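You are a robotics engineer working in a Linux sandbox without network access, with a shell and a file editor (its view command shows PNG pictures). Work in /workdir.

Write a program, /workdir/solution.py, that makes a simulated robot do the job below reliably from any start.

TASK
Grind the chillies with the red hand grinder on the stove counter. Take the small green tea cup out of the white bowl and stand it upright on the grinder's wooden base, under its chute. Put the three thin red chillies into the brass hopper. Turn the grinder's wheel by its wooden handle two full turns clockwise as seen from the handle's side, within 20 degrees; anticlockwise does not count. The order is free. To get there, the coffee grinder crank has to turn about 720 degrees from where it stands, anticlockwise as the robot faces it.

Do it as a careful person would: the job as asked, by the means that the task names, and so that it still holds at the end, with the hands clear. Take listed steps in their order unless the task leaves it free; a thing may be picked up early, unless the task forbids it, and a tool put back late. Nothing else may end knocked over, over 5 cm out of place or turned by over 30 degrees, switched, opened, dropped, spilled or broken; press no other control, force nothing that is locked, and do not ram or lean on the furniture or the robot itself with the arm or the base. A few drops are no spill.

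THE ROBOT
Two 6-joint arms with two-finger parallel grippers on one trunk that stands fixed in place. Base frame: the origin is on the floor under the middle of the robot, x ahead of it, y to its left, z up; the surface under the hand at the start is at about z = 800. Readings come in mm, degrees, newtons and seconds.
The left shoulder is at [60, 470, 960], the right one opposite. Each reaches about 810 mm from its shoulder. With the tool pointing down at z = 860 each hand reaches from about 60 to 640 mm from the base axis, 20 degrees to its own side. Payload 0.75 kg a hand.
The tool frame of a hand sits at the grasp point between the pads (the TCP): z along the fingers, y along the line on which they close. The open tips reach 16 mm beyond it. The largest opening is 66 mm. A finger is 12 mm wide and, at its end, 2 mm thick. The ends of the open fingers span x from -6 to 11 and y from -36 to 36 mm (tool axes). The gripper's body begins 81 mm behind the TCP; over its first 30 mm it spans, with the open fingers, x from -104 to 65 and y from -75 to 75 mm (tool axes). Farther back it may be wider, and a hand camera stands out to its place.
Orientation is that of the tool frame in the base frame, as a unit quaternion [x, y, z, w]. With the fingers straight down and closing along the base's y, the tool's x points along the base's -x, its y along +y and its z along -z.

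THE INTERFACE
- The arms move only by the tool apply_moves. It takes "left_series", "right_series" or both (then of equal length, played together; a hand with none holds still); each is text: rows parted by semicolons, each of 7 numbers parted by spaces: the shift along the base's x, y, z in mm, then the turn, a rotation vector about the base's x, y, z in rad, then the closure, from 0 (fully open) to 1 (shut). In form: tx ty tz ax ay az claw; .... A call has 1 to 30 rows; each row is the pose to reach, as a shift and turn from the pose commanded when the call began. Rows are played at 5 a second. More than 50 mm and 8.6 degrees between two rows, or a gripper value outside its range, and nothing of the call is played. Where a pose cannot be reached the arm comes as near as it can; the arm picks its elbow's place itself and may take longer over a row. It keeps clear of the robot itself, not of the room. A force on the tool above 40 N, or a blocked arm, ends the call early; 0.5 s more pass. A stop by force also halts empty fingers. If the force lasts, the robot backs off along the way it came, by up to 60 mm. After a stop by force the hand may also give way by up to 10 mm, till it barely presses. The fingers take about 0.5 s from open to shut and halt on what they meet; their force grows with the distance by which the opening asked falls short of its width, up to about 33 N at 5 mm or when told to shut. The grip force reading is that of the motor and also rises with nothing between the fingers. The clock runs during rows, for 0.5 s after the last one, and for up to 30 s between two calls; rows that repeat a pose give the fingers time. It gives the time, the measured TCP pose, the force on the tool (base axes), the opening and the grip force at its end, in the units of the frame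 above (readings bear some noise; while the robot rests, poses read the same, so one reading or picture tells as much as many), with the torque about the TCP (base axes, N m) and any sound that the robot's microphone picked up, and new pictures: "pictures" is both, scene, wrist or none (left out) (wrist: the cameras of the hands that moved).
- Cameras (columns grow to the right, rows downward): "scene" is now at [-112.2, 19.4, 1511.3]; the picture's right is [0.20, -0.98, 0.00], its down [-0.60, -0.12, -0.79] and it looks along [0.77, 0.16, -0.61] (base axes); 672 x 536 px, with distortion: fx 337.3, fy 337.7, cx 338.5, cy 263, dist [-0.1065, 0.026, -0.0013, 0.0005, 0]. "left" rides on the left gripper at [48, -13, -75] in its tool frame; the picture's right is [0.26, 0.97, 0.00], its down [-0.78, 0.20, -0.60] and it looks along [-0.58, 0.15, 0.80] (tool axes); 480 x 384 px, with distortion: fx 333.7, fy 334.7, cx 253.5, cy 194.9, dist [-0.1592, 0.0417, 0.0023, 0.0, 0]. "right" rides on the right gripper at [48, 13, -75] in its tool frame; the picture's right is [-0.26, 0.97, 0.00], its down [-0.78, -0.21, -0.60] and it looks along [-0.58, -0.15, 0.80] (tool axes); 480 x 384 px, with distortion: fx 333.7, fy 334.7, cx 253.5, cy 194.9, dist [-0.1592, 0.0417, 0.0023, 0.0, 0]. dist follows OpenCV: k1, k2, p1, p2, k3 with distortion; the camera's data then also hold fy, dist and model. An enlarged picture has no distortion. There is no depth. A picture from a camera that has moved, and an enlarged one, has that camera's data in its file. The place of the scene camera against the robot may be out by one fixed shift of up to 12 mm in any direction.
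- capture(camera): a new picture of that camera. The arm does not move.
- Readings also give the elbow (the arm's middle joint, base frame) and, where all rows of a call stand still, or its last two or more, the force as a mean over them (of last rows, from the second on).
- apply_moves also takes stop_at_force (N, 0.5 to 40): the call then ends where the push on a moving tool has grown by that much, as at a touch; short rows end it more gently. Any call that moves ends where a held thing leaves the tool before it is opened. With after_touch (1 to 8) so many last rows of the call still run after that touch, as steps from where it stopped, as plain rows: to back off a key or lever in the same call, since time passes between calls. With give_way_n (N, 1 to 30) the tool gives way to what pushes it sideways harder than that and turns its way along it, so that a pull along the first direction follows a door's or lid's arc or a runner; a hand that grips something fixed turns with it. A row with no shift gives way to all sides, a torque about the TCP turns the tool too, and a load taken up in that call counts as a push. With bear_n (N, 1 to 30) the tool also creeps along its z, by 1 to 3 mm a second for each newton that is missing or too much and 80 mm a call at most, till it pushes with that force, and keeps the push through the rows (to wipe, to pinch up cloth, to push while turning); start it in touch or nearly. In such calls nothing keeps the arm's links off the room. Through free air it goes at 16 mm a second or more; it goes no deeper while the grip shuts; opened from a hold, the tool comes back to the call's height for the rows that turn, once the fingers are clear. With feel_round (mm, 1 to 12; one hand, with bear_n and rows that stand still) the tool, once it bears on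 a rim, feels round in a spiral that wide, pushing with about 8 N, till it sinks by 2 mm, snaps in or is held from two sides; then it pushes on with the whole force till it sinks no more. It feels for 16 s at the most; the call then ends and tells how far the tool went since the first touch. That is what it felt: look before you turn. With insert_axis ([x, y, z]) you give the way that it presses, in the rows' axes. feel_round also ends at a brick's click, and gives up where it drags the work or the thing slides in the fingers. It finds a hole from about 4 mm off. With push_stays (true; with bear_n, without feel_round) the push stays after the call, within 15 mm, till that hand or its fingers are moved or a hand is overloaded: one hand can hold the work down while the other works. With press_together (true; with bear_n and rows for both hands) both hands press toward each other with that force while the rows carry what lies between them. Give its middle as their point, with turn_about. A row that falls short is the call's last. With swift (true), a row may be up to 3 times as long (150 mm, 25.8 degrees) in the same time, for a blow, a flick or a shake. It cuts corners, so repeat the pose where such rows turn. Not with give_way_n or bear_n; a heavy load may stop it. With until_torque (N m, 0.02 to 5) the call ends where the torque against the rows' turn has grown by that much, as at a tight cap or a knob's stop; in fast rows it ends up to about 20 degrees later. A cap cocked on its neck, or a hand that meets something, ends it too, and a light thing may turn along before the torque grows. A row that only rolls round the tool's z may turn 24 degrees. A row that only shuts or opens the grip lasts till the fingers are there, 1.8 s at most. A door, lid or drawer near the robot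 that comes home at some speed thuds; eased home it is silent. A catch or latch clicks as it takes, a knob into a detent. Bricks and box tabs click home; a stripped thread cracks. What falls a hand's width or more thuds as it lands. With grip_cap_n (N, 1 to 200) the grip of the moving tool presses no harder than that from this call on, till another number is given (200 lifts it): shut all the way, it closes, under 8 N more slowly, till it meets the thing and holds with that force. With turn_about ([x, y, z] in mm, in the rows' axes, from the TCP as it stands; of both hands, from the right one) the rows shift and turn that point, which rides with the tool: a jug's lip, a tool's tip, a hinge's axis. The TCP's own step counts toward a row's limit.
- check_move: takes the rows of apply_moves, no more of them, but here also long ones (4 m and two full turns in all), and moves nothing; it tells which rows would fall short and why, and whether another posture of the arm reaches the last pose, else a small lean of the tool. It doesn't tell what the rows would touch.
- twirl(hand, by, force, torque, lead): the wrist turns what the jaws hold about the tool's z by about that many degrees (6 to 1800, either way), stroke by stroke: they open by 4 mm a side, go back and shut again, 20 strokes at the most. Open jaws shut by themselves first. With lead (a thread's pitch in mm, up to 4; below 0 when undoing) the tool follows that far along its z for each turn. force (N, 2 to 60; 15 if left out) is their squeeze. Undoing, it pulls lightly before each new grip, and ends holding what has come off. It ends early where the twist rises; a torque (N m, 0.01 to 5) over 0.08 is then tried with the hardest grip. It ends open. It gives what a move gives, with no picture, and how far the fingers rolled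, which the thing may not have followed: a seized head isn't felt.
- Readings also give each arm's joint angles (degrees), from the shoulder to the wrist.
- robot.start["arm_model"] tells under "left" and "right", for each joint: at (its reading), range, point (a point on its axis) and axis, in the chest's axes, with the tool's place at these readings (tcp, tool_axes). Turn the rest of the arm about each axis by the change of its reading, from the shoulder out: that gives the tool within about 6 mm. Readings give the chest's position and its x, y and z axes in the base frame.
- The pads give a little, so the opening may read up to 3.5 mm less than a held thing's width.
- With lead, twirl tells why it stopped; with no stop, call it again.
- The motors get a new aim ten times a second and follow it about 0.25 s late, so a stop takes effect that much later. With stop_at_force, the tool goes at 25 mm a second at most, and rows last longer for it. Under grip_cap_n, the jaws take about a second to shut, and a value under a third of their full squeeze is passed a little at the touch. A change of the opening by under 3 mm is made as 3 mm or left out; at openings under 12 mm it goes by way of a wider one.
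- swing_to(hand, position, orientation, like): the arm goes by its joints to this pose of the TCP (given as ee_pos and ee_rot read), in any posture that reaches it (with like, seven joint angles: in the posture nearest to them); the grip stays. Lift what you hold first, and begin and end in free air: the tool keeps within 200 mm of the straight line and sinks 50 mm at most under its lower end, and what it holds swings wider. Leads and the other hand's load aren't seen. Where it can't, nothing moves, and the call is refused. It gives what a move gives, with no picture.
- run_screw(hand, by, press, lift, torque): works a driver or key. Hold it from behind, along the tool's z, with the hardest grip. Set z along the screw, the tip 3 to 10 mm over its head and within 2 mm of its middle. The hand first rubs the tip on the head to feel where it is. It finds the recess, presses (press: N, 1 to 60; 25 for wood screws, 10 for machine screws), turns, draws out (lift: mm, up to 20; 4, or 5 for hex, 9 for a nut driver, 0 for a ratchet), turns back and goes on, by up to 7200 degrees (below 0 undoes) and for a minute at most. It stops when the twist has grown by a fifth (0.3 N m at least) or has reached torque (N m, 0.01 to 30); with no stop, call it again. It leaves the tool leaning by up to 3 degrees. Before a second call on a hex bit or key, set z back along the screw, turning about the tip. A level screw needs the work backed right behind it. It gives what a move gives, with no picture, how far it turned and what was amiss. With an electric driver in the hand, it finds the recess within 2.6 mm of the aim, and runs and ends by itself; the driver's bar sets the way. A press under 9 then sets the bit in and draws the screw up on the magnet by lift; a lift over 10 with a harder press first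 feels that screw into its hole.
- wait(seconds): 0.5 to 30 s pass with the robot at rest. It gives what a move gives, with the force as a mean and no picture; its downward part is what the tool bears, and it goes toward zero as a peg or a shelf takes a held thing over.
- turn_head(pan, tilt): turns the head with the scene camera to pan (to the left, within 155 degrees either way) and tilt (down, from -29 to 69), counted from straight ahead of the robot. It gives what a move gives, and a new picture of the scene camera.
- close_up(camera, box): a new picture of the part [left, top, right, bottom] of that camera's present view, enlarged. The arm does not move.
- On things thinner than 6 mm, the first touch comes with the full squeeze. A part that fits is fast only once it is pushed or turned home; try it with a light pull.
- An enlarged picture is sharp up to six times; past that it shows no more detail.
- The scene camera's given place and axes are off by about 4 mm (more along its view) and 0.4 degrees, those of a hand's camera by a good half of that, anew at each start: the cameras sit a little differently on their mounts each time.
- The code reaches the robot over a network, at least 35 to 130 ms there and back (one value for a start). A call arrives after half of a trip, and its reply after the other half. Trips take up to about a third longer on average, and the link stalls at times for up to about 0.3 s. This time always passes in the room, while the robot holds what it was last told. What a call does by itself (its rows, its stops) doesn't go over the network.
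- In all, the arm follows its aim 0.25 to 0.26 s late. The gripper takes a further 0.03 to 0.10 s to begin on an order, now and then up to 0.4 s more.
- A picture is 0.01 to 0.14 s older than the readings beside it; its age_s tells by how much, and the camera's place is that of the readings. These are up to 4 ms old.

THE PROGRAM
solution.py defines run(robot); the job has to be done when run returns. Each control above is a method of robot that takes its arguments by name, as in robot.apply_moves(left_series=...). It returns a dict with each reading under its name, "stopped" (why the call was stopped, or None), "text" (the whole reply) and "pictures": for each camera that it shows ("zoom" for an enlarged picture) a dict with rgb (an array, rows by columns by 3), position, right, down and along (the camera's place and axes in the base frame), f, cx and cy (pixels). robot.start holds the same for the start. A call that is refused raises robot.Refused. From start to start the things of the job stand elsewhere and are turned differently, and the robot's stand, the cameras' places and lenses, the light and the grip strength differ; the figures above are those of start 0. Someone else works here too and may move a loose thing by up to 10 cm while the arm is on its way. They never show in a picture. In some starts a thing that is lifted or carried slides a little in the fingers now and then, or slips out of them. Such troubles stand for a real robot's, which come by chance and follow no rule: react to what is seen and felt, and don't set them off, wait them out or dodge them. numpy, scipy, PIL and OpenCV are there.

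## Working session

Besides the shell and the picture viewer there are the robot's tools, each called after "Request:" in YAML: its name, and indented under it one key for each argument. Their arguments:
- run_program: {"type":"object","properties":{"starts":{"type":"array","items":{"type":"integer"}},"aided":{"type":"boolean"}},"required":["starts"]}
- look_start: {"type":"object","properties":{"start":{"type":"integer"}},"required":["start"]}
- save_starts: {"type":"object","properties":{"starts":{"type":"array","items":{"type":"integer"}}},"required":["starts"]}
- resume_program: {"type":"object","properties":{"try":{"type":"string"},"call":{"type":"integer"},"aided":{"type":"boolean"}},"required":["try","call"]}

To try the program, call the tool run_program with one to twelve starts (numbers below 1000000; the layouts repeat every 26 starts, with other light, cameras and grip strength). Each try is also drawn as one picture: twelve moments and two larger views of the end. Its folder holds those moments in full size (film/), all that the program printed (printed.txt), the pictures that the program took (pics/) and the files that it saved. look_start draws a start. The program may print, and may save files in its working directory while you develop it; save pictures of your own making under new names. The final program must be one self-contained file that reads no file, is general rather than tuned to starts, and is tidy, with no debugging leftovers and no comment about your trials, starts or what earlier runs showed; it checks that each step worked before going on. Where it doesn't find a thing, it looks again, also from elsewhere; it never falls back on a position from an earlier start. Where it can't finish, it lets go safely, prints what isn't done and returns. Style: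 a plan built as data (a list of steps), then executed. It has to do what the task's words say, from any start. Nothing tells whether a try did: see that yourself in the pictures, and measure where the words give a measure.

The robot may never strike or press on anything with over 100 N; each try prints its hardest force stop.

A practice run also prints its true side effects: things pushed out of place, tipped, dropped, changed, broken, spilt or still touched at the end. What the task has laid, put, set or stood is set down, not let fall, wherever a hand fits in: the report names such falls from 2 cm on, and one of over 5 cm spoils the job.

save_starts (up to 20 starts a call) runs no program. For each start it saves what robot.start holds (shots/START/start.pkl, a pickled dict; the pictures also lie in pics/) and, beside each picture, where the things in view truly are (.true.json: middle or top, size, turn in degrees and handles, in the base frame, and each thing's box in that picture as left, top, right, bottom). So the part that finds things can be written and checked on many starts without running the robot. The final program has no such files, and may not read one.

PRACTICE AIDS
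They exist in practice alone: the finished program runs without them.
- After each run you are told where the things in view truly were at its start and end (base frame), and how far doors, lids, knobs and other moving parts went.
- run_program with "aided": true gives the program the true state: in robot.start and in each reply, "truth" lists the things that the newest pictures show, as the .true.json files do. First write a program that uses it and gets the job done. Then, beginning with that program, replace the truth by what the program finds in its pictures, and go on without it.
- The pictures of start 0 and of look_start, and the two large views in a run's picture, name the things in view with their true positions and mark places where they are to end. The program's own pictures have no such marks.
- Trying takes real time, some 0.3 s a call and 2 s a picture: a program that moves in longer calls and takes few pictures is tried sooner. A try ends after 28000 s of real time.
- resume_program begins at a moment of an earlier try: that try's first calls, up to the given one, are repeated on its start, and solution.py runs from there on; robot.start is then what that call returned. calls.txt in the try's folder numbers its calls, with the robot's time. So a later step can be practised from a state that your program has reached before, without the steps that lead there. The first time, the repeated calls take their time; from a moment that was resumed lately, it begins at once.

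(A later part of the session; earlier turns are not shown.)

```bash
cd /workdir; cat dev/d_loose.py dev/e_arm.py
```

```text
def crank_angle(view, hidden, grinder, near=0.0, within=180.0):
    """The wheel's angle in a picture, from its wooden handle and its spokes, or None if they are hidden."""
    red, _, wood = grinder_colours(view)
    angles = near + np.arange(-within, within + 0.1, 1.0)
    eye = grinder.local(view.position)
    xs, rs = np.array([76.0, 86, 96, 106, 116, 122]), np.array([9.5, 11.5, 11.5, 11.5, 11.0, 9.0])
    core = grinder.crank(angles[:, None], xs)
    side = np.cross(core - eye, [1, 0, 0])
    side *= rs[:, None] / norm(side)[..., None]
    steps = np.arange(8, 300, 4.0)[:, None]

    def seen(points):
        sight = (eye - points) / norm(eye - points)[..., None]
        p = points[..., None, :] + steps * sight[..., None, :]
        free = np.minimum(grinder.to_frame(p), grinder.to_wheel(p, False)).min(-1) > 1
        return free & view.inside(view.project(grinder.world(points))) & (value(hidden, points) == 0)

    def value(image, points):
        return view.sample(image, view.project(grinder.world(points)))

    def evidence(image, inner, outer):
        """Colour inside a part that is missing just beside it."""
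        return ((value(image, inner) - value(image, outer)) * (seen(inner) & seen(outer))).sum(1)

    score = sum(evidence(wood, core + k * a * side, core + k * b * side)
                for k in (1, -1) for a, b in ((0.75, 1.25), (0.3, 1.7)))
    for spoke, half in ((0, 7.0), (72, 4.5), (144, 4.5), (216, 4.5), (288, 4.5)):
        out = (grinder.crank(angles + spoke, grinder.HUB[0]) - grinder.HUB)[:, None] / grinder.CRANK
        core = grinder.HUB + out * np.array([32.0, 48, 64])[:, None]
        side = np.cross(core - eye, out)
        side /= norm(side)[..., None]
        score = score + sum(evidence(red, core + k * 0.5 * half * side, core + k * (half + 4) * side) for k in (1, -1))
    score = ndimage.gaussian_filter1d(score, 1.0)
    best = int(score.argmax())
    rivals = score[np.abs(wrap(angles - angles[best])) > 20]
    if score[best] < 6 or (len(rivals) and score[best] < rivals.max() + 2) or best in (0, len(angles) - 1):
        return None
    return angles[best] + peak(score[best - 1:best + 2])


# ---------------------------------------------------------------- cup, bowl and chillies

class Cup:
    """The tea cup: the middle of its foot, and its axis."""

    WALL = [(18.0, 0.0), (27.0, 18.0), (30.0, 45.0)]
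    RADIUS, HEIGHT = WALL[-1]

    def __init__(self, foot, axis=UP):
        self.foot, self.axis = np.array(foot, float), np.array(axis, float)
        self.axes = turn(2, bearing(self.axis)) @ turn(1, np.degrees(np.arccos(np.clip(self.axis[2], -1, 1))))

    @property
    def middle(self):
        return self.foot + self.axis * self.HEIGHT / 2

    @property
    def upright(self):
        return self.axis[2] > 0.96

    def hoops(self, count=36):
        return self.foot + np.vstack([ring(UP * z, r, count) for r, z in self.WALL]) @ self.axes.T

    def distance(self, points):
        d = points - self.middle
        along = d @ self.axis
        return to_block(norm(d - along[..., None] * self.axis) - self.RADIUS, np.abs(along) - self.HEIGHT / 2)


def cup_colour(view):
    """Which pixels have the cup's grey green."""
    hue, sat, val = tint(view)
    green = (np.abs(wrap(hue - 140)) < 55) & (sat > 0.075) & (sat < 0.6) & (val > 0.15)
    return cv2.morphologyEx(green.astype(np.uint8), cv2.MORPH_OPEN, np.ones((3, 3), np.uint8))


def cup_fit(view, green, hidden, guess, free):
    """Fits the cup's outline to the edge of its green patch.

    free is the spread allowed for its place and for its lean; gives the cup and the share of its patch explained."""
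    contour = max(cv2.findContours(green, cv2.RETR_EXTERNAL, cv2.CHAIN_APPROX_NONE)[0], key=len)[:, 0]
    contour = contour[view.inside(contour, 2) & (hidden[contour[:, 1], contour[:, 0]] == 0)]
    contour = contour[::1 + len(contour) // 150].astype(float)
    scale = view.focal[0] / norm(guess.middle - view.position)
    if len(contour) < 20:
        return guess, 0.0

    def cup(n):
        axis = rotmat(np.radians(n[3:])) @ guess.axis
        return Cup(guess.middle + n[:3] - axis * Cup.HEIGHT / 2, axis)

    def hull(n):
        return cv2.convexHull(view.project(cup(n).hoops()).astype(np.float32))[:, 0].astype(float)

    def misfit(n):
        corners = hull(n)
        edges = np.roll(corners, -1, 0) - corners
        normal = edges[:, ::-1] * (1, -1) / (norm(edges)[:, None] + 1e-9)
        out = ((contour[:, None] - corners) * normal).sum(-1).max(1) + 0.4
        return np.r_[np.where(out > 0, out, -np.log1p(np.abs(out))) * min(1.0, 2 / scale), n / free]

    n = np.zeros(6)
    for softness in (6.0, 0.8):
        n = least_squares(misfit, n, loss="cauchy", f_scale=softness, diff_step=None, jac=slopes(misfit),
                          max_nfev=25).x
    drawn = cv2.fillConvexPoly(np.zeros_like(green), np.int32(np.round(hull(n))), 1) > 0
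    either = (drawn & (hidden == 0)) | (green > 0)
    return cup(n), (drawn & (green > 0)).sum() / max(either.sum(), 1)


def rim_fit(view, hidden, guess, reach):
    """Shifts a cup level until its bright rim lies on the picture's; gives it and the rim's contrast."""
    light = np.log(cv2.GaussianBlur(view.rgb[..., 1].astype(np.float32), (0, 0), 0.6) + 10)
    circle = ring((0, 0, 0), 1.0, 48) @ guess.axes.T
    top, contrast = guess.foot + Cup.HEIGHT * guess.axis, 0.0
    for span, step in ((reach, 1.0), (1.0, 0.25)):
        x, y = grid(*[np.arange(-span, span + 0.01, step)] * 2)
        tops = top + np.c_[x, y, 0 * x]
        inner, rim, outer = (view.project(tops[:, None] + r * circle) for r in (25.0, 28.5, 32.0))
        seen = view.inside(rim, 3) & (view.sample(hidden, rim) == 0) & (view.sample(hidden, inner) == 0)
        bright = view.sample(light, rim)
        step_in, step_out = bright - view.sample(light, inner), bright - view.sample(light, outer)
        score = ((np.clip(step_in, -0.2, 0.2) + np.clip(step_out, 0, 0.1)) * seen).sum(1) / np.maximum(seen.sum(1), 20)
        top, contrast = tops[score.argmax()], score.max()
    return Cup(top - Cup.HEIGHT * guess.axis, guess.axis), contrast


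def slopes(function, step=0.15):
    """Coarse differences, for functions that are slightly rough."""
    return lambda n: np.stack([(function(n + d) - function(n - d)) / (2 * step) for d in step * np.eye(len(n))], -1)


def patches(mask, least):
    """The connected patches of a mask that have at least so many pixels, the largest first."""
    count, labels, stats, _ = cv2.connectedComponentsWithStats(mask.astype(np.uint8))
    for i in 1 + np.argsort(-stats[1:, cv2.CC_STAT_AREA])[:12]:
        if stats[i, cv2.CC_STAT_AREA] >= least:
            yield (labels == i).astype(np.uint8)


def pixels_of(mask):
    return np.argwhere(mask)[:, ::-1].astype(float)


class Bowl:
    """The white bowl."""

    RADIUS, HEIGHT, FLOOR = 85.0, 72.0, 14.0
    SHAPE = Lathe([(0, 0), (36, 0), (37, 10), (55, 25), (73, 48), (86, 72), (81, 72), (65, 48), (46, 26),
                   (28, 14), (0, 14)])

    def __init__(self, centre):
        self.centre = np.array([centre[0], centre[1], COUNTER])

    def distance(self, points):
        return self.SHAPE(points - self.centre)

    def hoops(self):
        return np.vstack([ring(self.centre + UP * z, r, 24) for r, z in ((37, 0), (60, 28), (86, 72))])


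def fit_bowl(view, near, hidden):
    """The bowl whose rim is seen around that place, or None."""
    def outline(n, check=True):
        lines = ring_line(np.r_[n, COUNTER + Bowl.HEIGHT], Bowl.RADIUS, 60)
        return lines, view.sample(hidden, view.project(lines[None, :, :3]))[0] == 0

    scale = view.focal[0] / norm(near - view.position)
    windows = [int(np.clip(w * scale, 3, 26)) for w in (16, 8, 3)]
    n, share = fit_edges(view, outline, near[:2], np.array([30.0, 30.0]), windows, shade=1.0)
    inner = view.project(ring(np.r_[n, COUNTER + 60], 62, 40)[None])
    _, sat, val = tint(view)
    white = view.sample(np.float32((val > 0.95) & (sat < 0.14)), inner)[view.inside(inner)]
    return Bowl(n) if share > 0.3 and len(white) and white.mean() > 0.2 else None


class Chilli:
    """A chilli that lies on the counter: its middle, and the way from its thick end to its tip."""

    LENGTH = 60.0

    def __init__(self, middle, way, whole=True):
        self.middle, self.way, self.whole = np.array(middle, float), np.array(way, float), whole

    def distance(self, points):
        return to_segment(points, self.middle - 25 * self.way, self.middle + 25 * self.way) - 5


def chilli_colour(view):
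    hue, sat, val = tint(view)
    return (np.abs(hue) < 14) & (sat > 0.55) & (val > 0.3)


def find_chillies(view, hidden):
    """The chillies that lie on the counter in this view; one that is partly hidden is marked so."""
    red, found = chilli_colour(view), []
    _, sat, val = tint(view)
    stone = (sat < 0.4) & (val > 0.2)
    count, labels, stats, _ = cv2.connectedComponentsWithStats((red & (hidden == 0)).astype(np.uint8))
    for i in 1 + np.flatnonzero(stats[1:, cv2.CC_STAT_AREA] >= 10):
        patch = (labels == i).astype(np.uint8)
        pixels = pixels_of(patch)
        spots = view.on_level(pixels, COUNTER + 4.5)
        away = spots.mean(0) - view.position
        if norm(away) > 4 * -away[2] or np.ptp(spots, axis=0).max() > 85:
            continue
        scale = view.focal[0] / norm(away)
        way = np.linalg.svd(spots - spots.mean(0), full_matrices=False)[2][0]
        across = np.cross(UP, way)
        along = (spots - spots.mean(0)) @ way
        length = np.ptp(along)
        width = 4 * ((spots @ across).std()) * -away[2] / np.hypot(away[2], away @ across)
        size = 2 * int(2 + 3 * scale) + 1
        border = cv2.dilate(patch, np.ones((size, size), np.uint8)) > cv2.dilate(patch, np.ones((3, 3), np.uint8))
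        whole = not (border & (hidden > 0)).any() and view.inside(pixels, 2).all()
        whole, border = whole or length > 57, border & (hidden == 0)
        if not (46 if whole else 14) < length < 80 or not 3.5 < width < 13 + 2 / scale or stone[border].mean() < 0.8:
            continue
        ends = spots.mean(0) + np.outer([along.min(), along.max()], way)
        bulk = (norm(spots - view.position) / norm(away)) ** 3
        if np.average(along, weights=bulk) > (along.min() + along.max()) / 2:
            way, ends = -way, ends[::-1]
        blunt = 4.5 * abs(away @ way) / -away[2]
        found.append(Chilli(ends.mean(0) + 0.35 * blunt * way, way, whole))
    return found


def red_lids(view, hidden):
    """The places of the tall jars and bottles, known by their bright red tops and bodies."""
    hue, sat, val = tint(view)
    red = cv2.morphologyEx(np.uint8((np.abs(hue) < 13) & (sat > 0.6) & (val > 0.5) & (hidden == 0)),
                           cv2.MORPH_OPEN, np.ones((3, 3), np.uint8))
    found = []
    for patch in patches(red, 60):
        pixels = pixels_of(patch)
        spots = view.on_level(pixels, COUNTER + 227)
        if not 55 < np.ptp(spots, axis=0).max() < 150 or np.linalg.svd(spots - spots.mean(0))[1][1] ** 2 < 64 * len(spots):
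            continue

        def outline(n, check=True):
            top, low = (ring_line(np.r_[n, COUNTER + z], 48.0, 32) for z in (227, 204))
            far = (top[:, :2] - n) @ (n - view.position[:2]) > 0
            lines = np.vstack([top, low])
            return lines, np.r_[far, ~far] & (view.sample(hidden, view.project(lines[None, :, :3]))[0] == 0)

        n, share = fit_edges(view, outline, spots.mean(0)[:2], np.array([40.0, 40.0]), (10, 8, 4, 3), shade=0.05)
        if share > 0.55:
            found.append(np.r_[n, COUNTER])
    return found


# ---------------------------------------------------------------- the arms

OPENING = 66.0
LOW = np.array([-175.0, -104, 2, -175, -105, -175])
HIGH = np.array([175.0, 70, 178, 175, 126, 175])
UPPER_ARM, FOREARM, HAND = np.array([60.0, 0, 300]), 300.0, 200.0
STRETCH = 598.0


class Kinematics:
    """One arm's geometry, with the errors that its camera has shown so far."""

    SPREAD = np.r_[[9.0] * 3, 1.0, 1.0, 1.2, 2.5, 1.5, 2.5, [1.5] * 3, [0.25] * 3]

    def __init__(self, hand, start):
        model = start["arm_model"][hand]
        self.hand = hand
        self.sign = np.sign(model["axis"][0][2])
        self.shoulder = np.add(start["chest position"], model["point"][1])
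        tool, view = Rotation.from_quat(start[hand + "_ee_rot"]).as_matrix(), View(start["pictures"][hand])
        self.lens, self.lens_axes = (view.position - start[hand + "_ee_pos"]) @ tool, view.axes @ tool
        self.rest = np.delete(np.array(start[hand + "_joint angles"], float), 2)
        self.errors = np.zeros(15)
        self.looked, self.sightings = [], []
        self.nudge = np.zeros(3)

    def chain(self, q):
        """TCP, tool axes, elbow, wrist and forearm axes of the ideal arm."""
        q = np.asarray(q, float)
        upper = turn(2, self.sign * q[..., 0]) @ turn(1, q[..., 1])
        elbow = self.shoulder + upper @ UPPER_ARM
        fore = upper @ turn(1, q[..., 2]) @ turn(2, self.sign * q[..., 3])
        wrist = elbow + FOREARM * fore[..., 2]
        tool = fore @ turn(1, q[..., 4]) @ turn(2, self.sign * q[..., 5])
        return wrist + HAND * tool[..., 2], tool, elbow, wrist, fore

    def links(self, q):
        """The same for the real arm, when its motors read q."""
        tcp, tool, elbow, wrist, fore = self.chain(q + self.errors[3:9])
        shift = self.errors[:3] + self.nudge
        return tcp + shift, tool, elbow + shift, wrist + shift, fore

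    def pose(self, q):
        return self.links(q)[:2]

    def solve(self, tcp, tool, flip):
        """Motor angles for true poses, with the wrist bent one way or the other, and their room to spare."""
        w = tcp - self.errors[:3] - self.nudge - HAND * tool[..., 2] - self.shoulder
        span, upper = norm(w), norm(UPPER_ARM)
        lean = np.degrees(np.arctan2(UPPER_ARM[0], UPPER_ARM[2]))

        def corner(a, b, opposite):
            return np.degrees(np.arccos(np.clip((a * a + b * b - opposite ** 2) / (2 * a * b), -1, 1)))

        shoulder = np.degrees(np.arctan2(norm(w[..., :2]), w[..., 2])) - corner(span, upper, FOREARM) - lean
        elbow = 180 - corner(upper, FOREARM, span) + lean
        m = np.swapaxes(turn(2, bearing(w)) @ turn(1, shoulder + elbow), -1, -2) @ tool
        q = np.stack([self.sign * bearing(w), shoulder, elbow,
                      self.sign * np.degrees(np.arctan2(flip * m[..., 1, 2], flip * m[..., 0, 2])),
                      flip * np.degrees(np.arccos(np.clip(m[..., 2, 2], -1, 1))),
                      self.sign * np.degrees(np.arctan2(flip * m[..., 2, 1], -flip * m[..., 2, 0]))], -1)
        q = q - self.errors[3:9]
        return q, np.minimum(np.minimum(q - LOW, HIGH - q).min(-1), STRETCH - span)

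    def nearest(self, tcp, tool, like):
        """The motor angles for one true pose that differ least from like."""
        options = [self.solve(tcp, tool, flip)[0] for flip in (1, -1)]
        return min(options, key=lambda q: np.abs(q - like).sum())

    def camera(self, q, errors):
        """Where the hand's camera is with these errors."""
        tcp, tool = self.chain(q + errors[3:9])[:2]
        return (tcp + errors[:3] + tool @ (self.lens + errors[9:12]),
                self.lens_axes @ (tool @ rotmat(np.radians(errors[12:]))).T)

    def learn(self, q, view, covariance):
        """Takes in one sighting of the camera's true place, and fits the errors to all of them."""
        slack = np.diag([0.9 ** 2] * 3 + [0.15 ** 2] * 3)
        weight = np.linalg.cholesky(np.linalg.inv(covariance + slack)).T
        self.sightings.append((q, view.position, view.axes, weight))

        def gap(sighting, errors):
            position, axes = self.camera(sighting[0], errors)
            return np.r_[sighting[1] - position, np.degrees(rotvec(sighting[2].T @ axes))]

        def misfit(errors):
            return np.concatenate([s[3] @ gap(s, errors) for s in self.sightings[-40:]] + [errors / self.SPREAD])

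        self.errors = least_squares(misfit, self.errors, loss="soft_l1", f_scale=2.0, max_nfev=8).x
        rest = slack @ np.linalg.solve(covariance + slack, gap(self.sightings[-1], self.errors))
        tcp = self.chain(q + self.errors[3:9])[0] + self.errors[:3]
        self.nudge = np.clip(rest[:3] + np.cross(np.radians(rest[3:]), tcp - view.position), -3, 3)

    def lag(self, q):
        """How far each joint ends from its command, after moving up and after moving down."""
        tcp, _, _, wrist, _ = self.chain(q)
        lever = (norm((tcp - self.shoulder)[:2]) + norm((wrist - self.shoulder)[:2])) / 2
        return (np.array([-0.18, 0.002 * lever - 0.65, -0.17, -0.2, -0.15, -0.25]),
                np.array([0.18, 0.004 * lever + 0.55, 0.68, 0.2, 0.28, 0.25]))


class Arm(Kinematics):
    """Moves one arm so that it truly gets where it is sent."""

    def __init__(self, robot, hand):
        super().__init__(hand, robot.start)
        self.robot = robot
        self.take(robot.start)
        self.command, self.claw = None, 0.0

    def take(self, reply):
        """Reads the arm's state from a reply; the TCP's reading is finer than the joints'."""
        self.reply = reply
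        self.read_pose = (np.array(reply[self.hand + "_ee_pos"], float),
                          Rotation.from_quat(reply[self.hand + "_ee_rot"]).as_matrix())
        joints = np.delete(np.array(reply[self.hand + "_joint angles"], float), 2)

        def misfit(q):
            tcp, tool = self.chain(q)[:2]
            return np.r_[tcp - self.read_pose[0], 200 * rotvec(tool @ self.read_pose[1].T), 0.3 * (q - joints)]

        self.q = least_squares(misfit, joints, max_nfev=6).x
        self.width = reply[self.hand + "_width"]
        self.force = np.array(reply[self.hand + "_force"], float)

    @property
    def tcp(self):
        return self.pose(self.q)[0]

    @property
    def tool(self):
        return self.pose(self.q)[1]

    def swing(self, q):
        """Goes to q joint by joint; this also tells anew what pose is commanded."""
        tcp, tool = self.chain(q)[:2]
        try:
            self.take(self.robot.swing_to(hand=self.hand, position=tcp.tolist(), like=np.insert(q, 2, 0).tolist(),
                                          orientation=Rotation.from_matrix(tool).as_quat().tolist()))
        except self.robot.Refused as refusal:
            raise Trouble(f"the {self.hand} arm cannot swing there: {refusal}")
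        self.command = None if self.reply["stopped"] else q

    def hold_still(self):
        if self.command is None:
            self.swing(self.q - np.mean(self.lag(self.q), axis=0))
        if self.command is None:
            raise Trouble(f"the {self.hand} arm is blocked")

    def play(self, commands, **options):
        """Plays joint commands as rows, in as many calls as it takes."""
        self.hold_still()
        commands = [*self.steps([self.command, commands[0]], 27.0), *commands[1:]]
        for first in range(0, len(commands), 30):
            part = np.array(commands[first:first + 30])
            (p0, r0), (p, r) = self.chain(self.command)[:2], self.chain(part)[:2]
            rows = np.c_[p - p0, rotvec(r @ r0.T), np.full(len(part), self.claw)]
            series = ";".join(" ".join(f"{v:.5f}" for v in row) for row in rows)
            try:
                self.take(self.robot.apply_moves(**{self.hand + "_series": series}, pictures="none", **options))
            except self.robot.Refused as refusal:
                raise Trouble(f"the {self.hand} arm cannot move so: {refusal}")
            self.command = None if self.reply["stopped"] else part[-1]
            if self.reply["stopped"]:
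                raise Trouble(f"the {self.hand} arm was stopped: {self.reply['stopped']}")

    def steps(self, path, stride):
        """Cuts a path of joint angles into steps in which no part of the hand goes farther than stride."""
        fine = [path[0]]
        for a, b in zip(path, path[1:]):
            fine += list(np.linspace(a, b, 2 + int(2 * np.abs(b - a).max()))[1:])
        fine = np.array(fine)
        tcp, tool, _, wrist, _ = self.chain(fine)
        spin = norm(rotvec(tool[1:] @ tool[:-1].transpose(0, 2, 1)))
        length = np.max([norm(np.diff(tcp, axis=0)), norm(np.diff(wrist, axis=0)), 200 * spin,
                         3 * np.abs(np.diff(fine, axis=0)).max(1)], axis=0)
        gone = np.r_[0, np.cumsum(length + 1e-6)]
        at = np.linspace(0, gone[-1], 2 + int(gone[-1] / stride))[1:]
        return np.stack([np.interp(at, gone, joint) for joint in fine.T], -1)

    def leads(self, goals, dead=0.03):
        """The commands that bring the sticky joints along these goals."""
        self.hold_still()
        commands, at, lead = [], self.q, self.command - self.q
        for goal in goals:
            up, down = self.lag(goal)
            lead = np.where(goal - at > dead, -up, np.where(goal - at < -dead, -down, lead))
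            at = np.where(np.abs(goal - at) > dead, goal, at)
            commands.append(np.clip(at + lead, LOW + 0.3, HIGH - 0.3))
        return commands

    def follow(self, path, stride=20.0, **options):
        """Goes along a path of joint angles. A nearly straight wrist is passed joint by joint."""
        goals = self.steps([self.q, *path], stride)
        straight = np.abs(goals[:, 4]) < 7
        for part in np.split(np.arange(len(goals)), np.flatnonzero(np.diff(straight)) + 1):
            if straight[part[0]] and np.ptp(np.vstack([self.q, goals[part]])[:, 3]) + 20 * (stride > 15) > 15:
                for i in [*part[2:-1:3], part[-1]]:
                    self.swing(self.leads(goals[i:i + 1])[0])
            else:
                self.play(self.leads(goals[part]), **options)

    def line(self, tcp, tool):
        """Joint angles along the straight way to a true pose."""
        p0, r0 = self.pose(self.q)
        spin, path = rotvec(tool @ r0.T), [self.q]
        for t in np.linspace(0, 1, 2 + int(max(norm(tcp - p0), 200 * norm(spin)) / 8))[1:]:
            path.append(self.nearest(p0 + t * (tcp - p0), rotmat(t * spin) @ r0, path[-1]))
        if norm(self.pose(path[-1])[0] - tcp) > 4 or (path < LOW - 3).any() or (path > HIGH + 3).any():
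            raise Trouble(f"the {self.hand} arm does not reach that far")
        return path[1:]

    def settle(self, tcp, tool, within, tries=4):
        """Corrects what the joints' friction has left over, without pressing hard on what may be in the way."""
        goal = self.nearest(tcp, tool, self.q)
        up, down = self.lag(goal)
        for _ in range(tries):
            if norm(self.tcp - tcp) < within:
                break
            self.hold_still()
            error, lag = goal - self.q, self.q - self.command
            lag = np.where(error > 0, np.clip(lag, up - 0.6, up), np.clip(lag, down, down + 0.6))
            self.play([np.where(np.abs(error) > 0.05, goal - lag, self.command)] * 2)

    def go(self, tcp, tool=None, stride=10.0, within=None, tries=4):
        tool = self.tool if tool is None else tool
        self.follow(self.line(tcp, tool), stride)
        if within:
            self.settle(tcp, tool, within, tries)

    def grip(self, width, cap=200.0):
        """Brings the fingers to that opening, pressing no harder than cap; gives the opening reached."""
        self.hold_still()
        self.claw = 1 - width / OPENING
        self.play([self.command] * (1 if width else 3), grip_cap_n=cap)
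        return self.width

    def look(self, counter):
        """A picture of the hand's camera, placed as well as is known; the arm learns from it."""
        view = View(self.robot.capture(camera=self.hand)["pictures"][self.hand], self)
        view.position, view.axes = self.camera(self.q, self.errors)
        covariance = counter.locate(view, 45 if len(self.sightings) < 3 else 20)
        if covariance is not None:
            self.learn(self.q, view, covariance)
        view.position, view.axes = self.camera(self.q, self.errors)
        view.position = view.position + self.nudge
        self.looked.append(self.q)
        return view
```

```bash
cd /workdir; cat dev/f_world.py dev/g_scene.py
```

```text
# ---------------------------------------------------------------- what is in the way

def hand_balls(hand, width):
    """Balls (x, y, z, radius in tool axes) that cover the fingers, and those that cover the rest of the hand."""
    fingers = [(x, side * (width / 2 + y), z, r) for side in (1, -1) for xs, y, z, r in (
        ((-1, 7), 1.2, 14.5, 1.6), ((-2.5, 8), 3.5, 6, 3.2), ((-5, 8), 6.5, -6, 5.2), ((-8, 10), 10.5, -20, 7.5),
        ((-12, 13), 14, -35, 10), ((-15, 16), 16, -51, 12), ((-9, 10), 16, -66, 12)) for x in xs]
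    lens = 14 if hand == "right" else -14
    body = [(x, y, -85, 15) for x in (-8, 9) for y in (-64, -43, -21, 0, 21, 43, 64)]
    body += [(-25, y, -90, 14) for y in (-28, 0, 28)] + [(17, y, -90, 11) for y in (-28, 0, 28)]
    body += [(-18, 0, -114, 26), (0, 0, -114, 27), (0, 0, -152, 35), (0, 0, -195, 38), (-50, 0, -123, 15)]
    body += [(x, y, z, 17) for x, z in ((-93, -112), (-74, -121)) for y in (-10, 10)]
    body += [(52, lens, -81, 13), (33, lens, -86, 8)]
    return np.array(fingers, float), np.array(body, float)


def arm_balls(links):
    """Balls along the forearm and the upper arm's end, as centres and radii."""
    _, _, elbow, wrist, fore = links
    own = np.array([(-10, 0, -35), (-12, 0, -78), (0, 0, -125), (0, 0, -170), (0, 0, -215), (0, 0, -258), (0, 0, -300)])
    return wrist[..., None, :] + own @ np.swapaxes(fore, -1, -2), np.array([42.0, 44, 33, 30, 30, 36, 48])


def placed(balls, tcp, tool):
    return tcp[..., None, :] + balls[:, :3] @ np.swapaxes(tool, -1, -2)


def body_balls(arm, q):
    """The whole arm at these joint angles, as centres and radii."""
    links = arm.links(q)
    hand = np.vstack(hand_balls(arm.hand, arm.width))
    fore, radii = arm_balls(links)
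    upper = np.linspace(arm.shoulder - 100 * UP, arm.shoulder, 3), np.linspace(arm.shoulder, links[2], 9)
    return (np.vstack([placed(hand, *links[:2]), fore, *upper]), np.r_[hand[:, 3], radii, [85] * 3, [50] * 9])


def ball_shadow(view, centres, radii):
    """Which pixels of a view these balls cover."""
    mask = np.zeros(view.rgb.shape[:2], np.uint8)
    for pixel, radius, depth in zip(view.project(centres), radii, (centres - view.position) @ view.axes[2]):
        if depth > 2 * radius:
            cv2.circle(mask, tuple(map(int, pixel)), int(radius * view.focal[0] / depth), 1, -1)
    return mask


def arm_shadow(view, arms):
    """Which pixels of a view the arms cover; a hand's camera sees only its own fingers."""
    if view.arm:
        fingers = hand_balls(view.arm.hand, view.arm.width)[0]
        halves = (ball_shadow(view, placed(half, *view.arm.pose(view.arm.q)), half[:, 3] + 2)
                  for half in np.split(fingers, 2))
        return np.max([filled(half, pixels_of(half)) for half in halves], axis=0)
    centres, radii = (np.concatenate(v) for v in zip(*(body_balls(arm, arm.q) for arm in arms)))
    return ball_shadow(view, centres, 1.15 * radii + 10)


def filled(mask, pixels):
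    """The mask, with the convex hull of these pixels drawn into it."""
    if len(pixels) > 2:
        cv2.fillConvexPoly(mask, cv2.convexHull(np.int32(pixels))[:, 0], 1)
    return mask


def grinder_shadow(view, grinder, margin=4.0, board=True):
    """Which pixels of a view the grinder covers, its wheel counted as spoked."""
    mask = np.zeros(view.rgb.shape[:2], np.uint8)

    def cover(points):
        points = grinder.world(points)
        filled(mask, view.project(points[(points - view.position) @ view.axes[2] > 15]))

    def rod(a, b, radius):
        cover(np.vstack([ring(end, radius + margin, 8, axis) for end in (a, b) for axis in range(3)]))

    outline = grinder.BODY + [grinder.THROAT, grinder.RIM]
    for pair in zip(outline, outline[1:]):
        cover(np.vstack([ring(grinder.COLUMN + UP * z, r + margin, 24) for r, z in pair]))
    if board:
        cover(np.array(grid([-1, 1], [-1, 1], [0, 1])).T * (grinder.BASE + margin / 2))
    rim = ring(grinder.HUB, grinder.CRANK, 24, axis=0)
    for a, b in zip(rim, np.roll(rim, 1, 0)):
        rod(a, b, 7.5)
    for a, b in zip(grinder.CHUTE, grinder.CHUTE[1:]):
        rod(a, b, 13.5)
    for spoke in range(0, 360, 72):
        rod(grinder.HUB, grinder.crank(grinder.angle + spoke, grinder.HUB[0]), 6 if spoke else 10)
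    rod(grinder.COLUMN + UP * grinder.HUB[2], grinder.HUB, 14)
    rod(grinder.crank(grinder.angle, 66), grinder.crank(grinder.angle, 120), 11.5)
    return mask


class Clutter:
    """Distance to whatever else stands on the counter.

    All that is not bare stone counts as a block, the higher the farther it lies from bare stone."""

    CELL, LEVELS = 4, np.arange(0, 420, 6.0)

    def __init__(self, counter, eye, hidden):
        self.corner = counter.corner
        k = self.CELL
        small = cv2.resize(counter.rgb, None, fx=1 / k, fy=1 / k, interpolation=cv2.INTER_AREA).astype(float) + 2
        rough = ndimage.median_filter(np.abs(counter.grain[::2, ::2]), 11)[::k // 2, ::k // 2]
        seen = (ndimage.minimum_filter(counter.known[::k, ::k], 3) > 0) & ~hidden
        grey = seen & (small.max(-1) < 1.6 * small.min(-1)) & (small.min(-1) > 45) & (rough > 0.025)
        tone = small / np.median(small[grey], axis=0)
        smooth = ndimage.binary_opening(rough < 0.33 * np.median(rough[grey]), iterations=2)
        other = (tone.max(-1) < 0.3) | (tone.max(-1) > 1.7 * tone.min(-1))
        taken = ndimage.binary_opening(other, iterations=2) | ndimage.binary_dilation(smooth & seen, iterations=3)
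        white = tone.min(-1) > 1.55 * ndimage.median_filter(np.where(grey, tone.min(-1), 1), 21)
        self.bare = ndimage.binary_opening(seen & ~taken & ~ndimage.binary_dilation(white), iterations=6)
        spots = level_grid(self.corner + k / 2, seen.shape, k)
        self.find_edge(spots, eye, seen)
        behind = seen & (self.depth(spots) > 60)
        taken = ndimage.binary_closing(np.pad(taken & behind, 4, "edge"), iterations=3)[4:-4, 4:-4]
        taken |= self.squared_off(spots, ndimage.binary_opening(tone.max(-1) < 0.3, iterations=2) & behind)
        raised = eye + (spots - eye) * (eye[2] - COUNTER) / (eye[2] - COUNTER - 35)
        cells = ((raised[..., :2] - self.corner) / k - 0.5).astype(np.float32)
        self.build(cv2.remap(np.uint8(taken), cells[..., 0], cells[..., 1], cv2.INTER_NEAREST,
                             borderMode=cv2.BORDER_REPLICATE) > 0)

    def squared_off(self, spots, dark):
        """The black hob as a full rectangle, even where a corner of it is hidden."""
        hob = next(patches(dark, 1200), None)
        if hob is None:
            return False
        depth, along = self.depth(spots), spots[..., :2] @ (self.inward[::-1] * (1, -1))
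        front = np.percentile(depth[hob > 0], 0.5)
        left, right = np.percentile(along[(hob > 0) & (depth < front + 130)], [0.3, 99.7])
        return (depth > front) & (along > left) & (along < right)

    def build(self, taken):
        k = self.CELL
        self.height = taken * np.minimum(62 + 0.3 * k * ndimage.distance_transform_edt(taken), 200)
        self.table = np.full(taken.shape + self.LEVELS.shape, 500, np.float32)
        for top in range(62, 201, 9):
            if (self.height >= top).any():
                flat = k * (ndimage.distance_transform_edt(self.height < top) - 0.5)
                gap = np.hypot(np.maximum(flat, 0)[..., None], np.maximum(self.LEVELS - top - 4, 0))
                self.table = np.minimum(self.table, gap.astype(np.float32))

    def find_edge(self, spots, eye, seen):
        """The counter's front edge: the longest straight border of the bare stone that faces the robot."""
        soft = ndimage.gaussian_filter(self.bare.astype(float), 4)
        border = self.bare & ~ndimage.binary_erosion(self.bare) & ndimage.binary_erosion(seen, iterations=2)
        if border.sum() < 40:
            raise Trouble("the counter's edge is not in sight")
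        points, facing = spots[border][:, :2], bearing(np.stack(np.gradient(soft)[::-1], -1)[border])
        most = 0
        for heading in np.arange(0, 360, 0.5):
            inward = turn(2, heading)[:2, 0]
            depth = (points[np.abs(wrap(facing - heading)) < 35] - eye[:2]) @ inward
            counts = ndimage.gaussian_filter1d(np.histogram(depth, np.arange(100, 1000, 3.0))[0].astype(float), 1.5)
            if counts.max() > most:
                most, self.inward, self.edge = counts.max(), inward, eye[:2] + (100 + 3 * counts.argmax()) * inward

    def depth(self, points):
        """How far points lie behind the counter's front edge."""
        return (points[..., :2] - self.edge) @ self.inward

    def distance(self, points):
        cell = np.clip(((points[..., :2] - self.corner) / self.CELL).astype(int), 0, self.table.shape[0] - 1)
        level = np.clip(((points[..., 2] - COUNTER) / 6).astype(int), 0, len(self.LEVELS) - 1)
        return self.table[cell[..., 1], cell[..., 0], level]


class World:
    """All that the arms must keep clear of."""

    BACK = 520.0
    DECK = np.array([175.0, 630.0, 840.0])

    def __init__(self, grinder, clutter, arms):
        self.grinder, self.clutter, self.arms = grinder, clutter, arms
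        self.bowl, self.cup, self.jars, self.chillies = None, None, [], []

    def distance(self, points, without=()):
        """Distance of points to the nearest thing; without names those that may be touched."""
        gaps = [self.clutter.distance(points), self.BACK - self.clutter.depth(points),
                to_block(points[..., 0] - self.DECK[0], np.abs(points[..., 1]) - self.DECK[1],
                         points[..., 2] - self.DECK[2]),
                to_block(norm(points[..., :2] + (190, 0)) - 190, points[..., 2] - 2000)]
        gaps += [to_drum(points, jar, 50, COUNTER + 227) for jar in self.jars]
        if "counter" not in without:
            gaps.append(points[..., 2] - COUNTER)
        if "grinder" not in without:
            gaps.append(self.grinder.distance(points, "handle" not in without))
        if self.bowl and "bowl" not in without:
            gaps.append(self.bowl.distance(points))
        if self.cup and "cup" not in without:
            gaps.append(self.cup.distance(points))
        return np.min(gaps, axis=0)

    def own_room(self, arm, links, hand):
        """How far the hand's body is from its own arm, and the arm from the other one."""
        _, _, elbow, wrist, _ = links
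        rear = hand[..., -7:, :]
        down = (elbow - wrist) / FOREARM
        along = np.clip(((rear - wrist[..., None, :]) * down[..., None, :]).sum(-1), 30, FOREARM)
        gaps = [(norm(rear - wrist[..., None, :] - along[..., None] * down[..., None, :]) - 52).min(-1),
                (to_segment(hand, arm.shoulder - 120 * UP, arm.shoulder + 60 * UP) - 120).min(-1)]
        for other in self.arms:
            if other is not arm:
                tcp, _, other_elbow, other_wrist, _ = other.links(other.rest)
                for a, b, radius in ((tcp, other_wrist, 135), (other_wrist, other_elbow, 80),
                                     (other_elbow, other.shoulder, 90)):
                    gaps.append(to_segment(hand[..., ::3, :], a, b).min(-1) - radius)
        return np.min(gaps, axis=0) + 15

    def clearance(self, arm, q, width, fingers_may=(), load=None, load_may=(), body_may=()):
        """The least distance between the arm at these joint angles and anything else."""
        links = arm.links(q)
        fingers, body = hand_balls(arm.hand, width)
        fore, radii = arm_balls(links)
        hand = placed(body, *links[:2])
        gaps = [(self.distance(placed(fingers, *links[:2]), fingers_may) - fingers[:, 3]).min(-1),
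                (self.distance(hand, body_may) - body[:, 3]).min(-1),
                (self.distance(fore, body_may) - radii).min(-1) - 6, self.own_room(arm, links, hand)]
        if load is not None:
            gaps.append((self.distance(placed(load, *links[:2]), load_may) - load[:, 3]).min(-1))
        return np.min(gaps, axis=0)

    def route(self, arm, goal, width, load=None, steady=False):
        """Joint angles that lead the arm to goal with room to spare. steady keeps a load level and low."""
        ends = np.array([arm.q, goal])
        tcps, tools = arm.pose(ends)
        snug = self.clearance(arm, ends, width, load=load)
        chance = np.random.default_rng(len(arm.looked))
        for room, above, count in ((26.0, 40, 300), (16.0, 200, 700), (9.0, 300, 1200)):
            ceiling = tcps[:, 2].max() + above + 150 * (not steady)
            tight = np.minimum(snug, room)

            def free(q):
                tcp, tool = arm.pose(q)
                away = norm(tcp[:, None] - tcps) + 60 * norm(tool[:, None, :, 0] - tools[:, :, 0])
                need = np.minimum((tight - 1.5 - 0.15 * np.abs(tight) + 0.16 * away).min(1), room)
                good = (self.clearance(arm, q, width, load=load) > need) & (tcp[:, 2] < ceiling)
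                return good & (tool[:, 2] @ tools[0][2] > 0.93) if steady else good

            def advance(a, b):
                """How far the straight way from a to b is free."""
                steps = arm.steps([a, b], 12.0)
                blocked = np.flatnonzero(~free(steps))
                return b if not len(blocked) else steps[blocked[0] - 2] if blocked[0] > 2 else a

            if advance(ends[0], goal) is goal:
                return [goal]
            t = np.clip(chance.uniform(-0.3, 1.3, (count, 1)), 0, 1)
            size = chance.uniform(0.2, 1.5, (count, 1))
            tcp = tcps[0] + t * (tcps[1] - tcps[0]) + size * chance.normal((0, 0, 0.3 * above), (90, 90, 60), (count, 3))
            tool = arm.pose(ends[0] + t * (ends[1] - ends[0]))[1]
            if steady:
                tool = turn(2, bearing(tool[..., 1]) - bearing(tools[0, :, 1]) + chance.normal(0, 25, count)) @ tools[0]
            else:
                tool = rotmat(size * chance.normal(0, 0.25, (count, 3))) @ tool
            tcp -= tool[:, :, 2] * chance.uniform(0, 70, (count, 1))
            q, spare = (np.concatenate(v) for v in zip(*(arm.solve(tcp, tool, f) for f in set(np.sign(ends[:, 4])))))
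            q = q[spare > 1]
            path = join(*ends, chance.permutation(q[free(q)]), advance) if len(q) else None
            if path is not None:
                for _ in range(2):
                    path = shorten([path[0], *arm.steps(path, 45.0)], advance, path)[::-1]
                return path[1:]
        raise Trouble(f"there is no free way for the {arm.hand} arm")


def join(start, goal, aims, advance):
    """Grows a tree of free legs from each end toward the aims until they meet; gives the way, or None."""
    trees = [[[start]], [[goal]]]

    def grow(tree, aim):
        branch = tree[norm((np.array([b[-1] for b in tree]) - aim) * (1.0, 1.0, 0.8, 0.4, 0.5, 0.3)).argmin()]
        tip = advance(branch[-1], aim)
        if tip is not branch[-1]:
            tree.append(branch + [tip])
        return branch + [tip]

    for number, aim in enumerate(aims):
        one = grow(trees[number % 2], aim)
        if one[-1] is not one[-2]:
            other = grow(trees[1 - number % 2], one[-1])
            if other[-1] is one[-1]:
                return (one + other[-2::-1])[::1 - 2 * (number % 2)]
    return None


def shorten(stations, advance, otherwise):
    """Leaves out the stations of a way that can be skipped."""
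    path, here = [stations[0]], 0
    while here < len(stations) - 1:
        ahead = range(len(stations) - 1, here, -1)
        here = next((i for i in ahead if advance(path[-1], stations[i]) is stations[i]), None)
        if here is None:
            return otherwise
        path.append(stations[here])
    return path

# ---------------------------------------------------------------- finding things

class Scene:
    """Keeps the picture of the world up to date from what the cameras show."""

    def __init__(self, robot, arms):
        self.robot, self.arms = robot, arms
        self.wide, self.lift = View(robot.start["pictures"]["scene"]), 0.0
        self.world = self.counter = self.unseen = None

    def placed(self, picture):
        view = View(picture)
        view.position = view.position + self.lift * UP
        return view

    def whole(self):
        self.wide = self.placed(self.robot.capture(camera="scene")["pictures"]["scene"])
        return self.wide

    def crop(self, pixel, half):
        half = np.minimum(np.array([half, 0.8 * half]), self.wide.size / 2 - 1)
        pixel = np.clip(pixel, half, self.wide.size - 1 - half)
        box = [int(v) for v in (*(pixel - half), *(pixel + half))]
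        return self.placed(self.robot.close_up(camera="scene", box=box)["pictures"]["zoom"])

    def zoom(self, point, half):
        """An enlarged picture that reaches so many millimetres to either side of a point."""
        return self.crop(self.wide.project(point), half * self.wide.focal[0] / norm(point - self.wide.position))

    def tiles(self, centre):
        """Enlarged pictures that cover the counter around a place."""
        half = 250 * self.wide.focal[0] / norm(centre - self.wide.position)
        return [self.crop(self.wide.project(centre) + half * np.array(at), half)
                for at in zip(*grid([0, -1.85, 1.85], [0.65, -0.75]))]

    def turn_head(self, pan, tilt):
        self.wide = self.placed(self.robot.turn_head(pan=float(pan), tilt=float(tilt))["pictures"]["scene"])

    def face_grinder(self):
        """Turns the head to the grinder, looking around for it if need be."""
        grinder = spot_grinder(self.wide)
        for pan in (0, 55, -55, 110, -110):
            if grinder is None:
                self.turn_head(pan, 38)
                grinder = spot_grinder(self.wide)
        if grinder is None:
            raise Trouble("the grinder is nowhere to be seen")
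        sight = grinder.origin + 60 * UP - self.wide.position
        self.turn_head(bearing(sight), np.degrees(np.arctan2(-sight[2], norm(sight[:2]))))
        return grinder

    def survey(self, grinder):
        """Maps the counter around the grinder and all that stands on it."""
        view = self.zoom(grinder.origin + 130 * UP, 240)
        for guess in (grinder, None):
            guess = guess or spot_grinder(self.whole()) or grinder
            grinder, lift, share = fit_grinder(view, arm_shadow(view, self.arms), guess, 10)
            if share > 0.5:
                break
        else:
            raise Trouble("the grinder is not seen well enough")
        self.lift += lift
        for v in (view, self.wide):
            v.position = v.position + lift * UP
        self.world = world = World(grinder, None, self.arms)
        self.counter = CounterMap(grinder.origin)
        views = self.tiles(grinder.origin)
        for v in [view] + views:
            self.counter.add(v)
        spots = level_grid(self.counter.corner + 2, np.array(self.counter.known.shape) // 4, 4)
        world.jars = red_lids(self.wide, self.hidden(self.wide))
        world.clutter = Clutter(self.counter, self.wide.position, self.out_of_sight(self.wide, spots))
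        if self.find_cup(views) and world.bowl:
            world.clutter = Clutter(self.counter, self.wide.position, self.out_of_sight(self.wide, spots))
        self.find_chillies(views)

    def hidden(self, view):
        return arm_shadow(view, self.arms) | grinder_shadow(view, self.world.grinder)

    def out_of_sight(self, view, spots):
        """Which spots of the counter the view does not show."""
        mask, pixels = self.hidden(view), view.project(spots)
        if self.world.bowl:
            hoops = self.world.bowl.hoops()
            filled(mask, view.project(hoops[(hoops - view.position) @ view.axes[2] > 15]))
        return (view.sample(cv2.dilate(mask, np.ones((5, 5), np.uint8)), pixels) > 0) | ~view.inside(pixels)

    def floor(self, point):
        """The height of what a thing at this place would stand on."""
        world = self.world
        if world.bowl and norm((point - world.bowl.centre)[:2]) < 55:
            return COUNTER + Bowl.FLOOR
        return COUNTER + Grinder.BASE[2] * (np.abs(world.grinder.local(point)) < Grinder.BASE)[:2].all()

    def cups_in(self, view):
        """The cups that the green patches of a view may be, each with the quality of its fit."""
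        hidden = arm_shadow(view, self.arms) | grinder_shadow(view, self.world.grinder, 2.0, board=False)
        for patch in patches(cup_colour(view) & ~hidden, 150):
            spot = view.on_level(pixels_of(patch).mean(0), COUNTER + 38)
            size = np.sqrt(patch.sum()) * ((spot - view.position) @ view.axes[2]) / view.focal[0]
            if not 20 < size < 85 or not 0 < self.world.clutter.depth(spot) < World.BACK:
                continue
            cup = Cup([*spot[:2], self.floor(spot) if self.world.bowl else COUNTER + Bowl.FLOOR])
            cup, share = cup_fit(view, patch, hidden, cup, np.array([50, 50, 0.01, 0.01, 0.01, 0.01]))
            cup, contrast = rim_fit(view, hidden, cup, 12)
            if share > 0.5 and contrast > 0.11:
                yield share * contrast * min(size, 55), cup, view, hidden

    def find_cup(self, views):
        """Looks for the cup and its bowl in these views; tells whether it was there."""
        found = [fit for view in views for fit in self.cups_in(view)]
        if not found:
            return False
        world = self.world
        _, world.cup, view, hidden = max(found, key=lambda fit: fit[0])
        if world.bowl is None:
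            view = self.zoom(world.cup.middle, 150)
            world.bowl = fit_bowl(view, world.cup.foot, self.hidden(view))
        return True

    def find_chillies(self, views):
        """Brings the list of chillies on the counter up to date for the parts that these views show."""
        world, found = self.world, []
        for view in views:
            found += [c for c in find_chillies(view, self.hidden(view))
                      if 0 < world.clutter.depth(c.middle) < 400 and norm(c.middle - world.grinder.origin) < 700]
            for old in list(world.chillies):
                if not self.out_of_sight(view, ring(old.middle, 24, 8)[None]).any():
                    world.chillies.remove(old)
        kept = []
        for chilli in sorted(found + world.chillies, key=lambda c: not c.whole):
            if all(other.distance(chilli.middle) > (4 if chilli.whole else 16) for other in kept):
                kept.append(chilli)
        world.chillies = kept

    def check_grinder(self):
        """Looks whether the grinder is where it was; tells whether it has moved."""
        old = self.world.grinder
        view = self.zoom(old.origin + 130 * UP, 240)
        hidden = arm_shadow(view, self.arms)
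        new, _, share = fit_grinder(view, hidden, old)
        if share < 0.5:
            guess = spot_grinder(self.whole())
            if guess is not None:
                guess.angle = old.angle
                view = self.zoom(guess.origin + 130 * UP, 240)
                new, _, share = fit_grinder(view, arm_shadow(view, self.arms), guess)
        moved = share >= 0.5 and norm(new.origin - old.origin) + 2 * abs(wrap(new.yaw - old.yaw)) > 7
        if moved:
            self.world.grinder = new
        return moved
```

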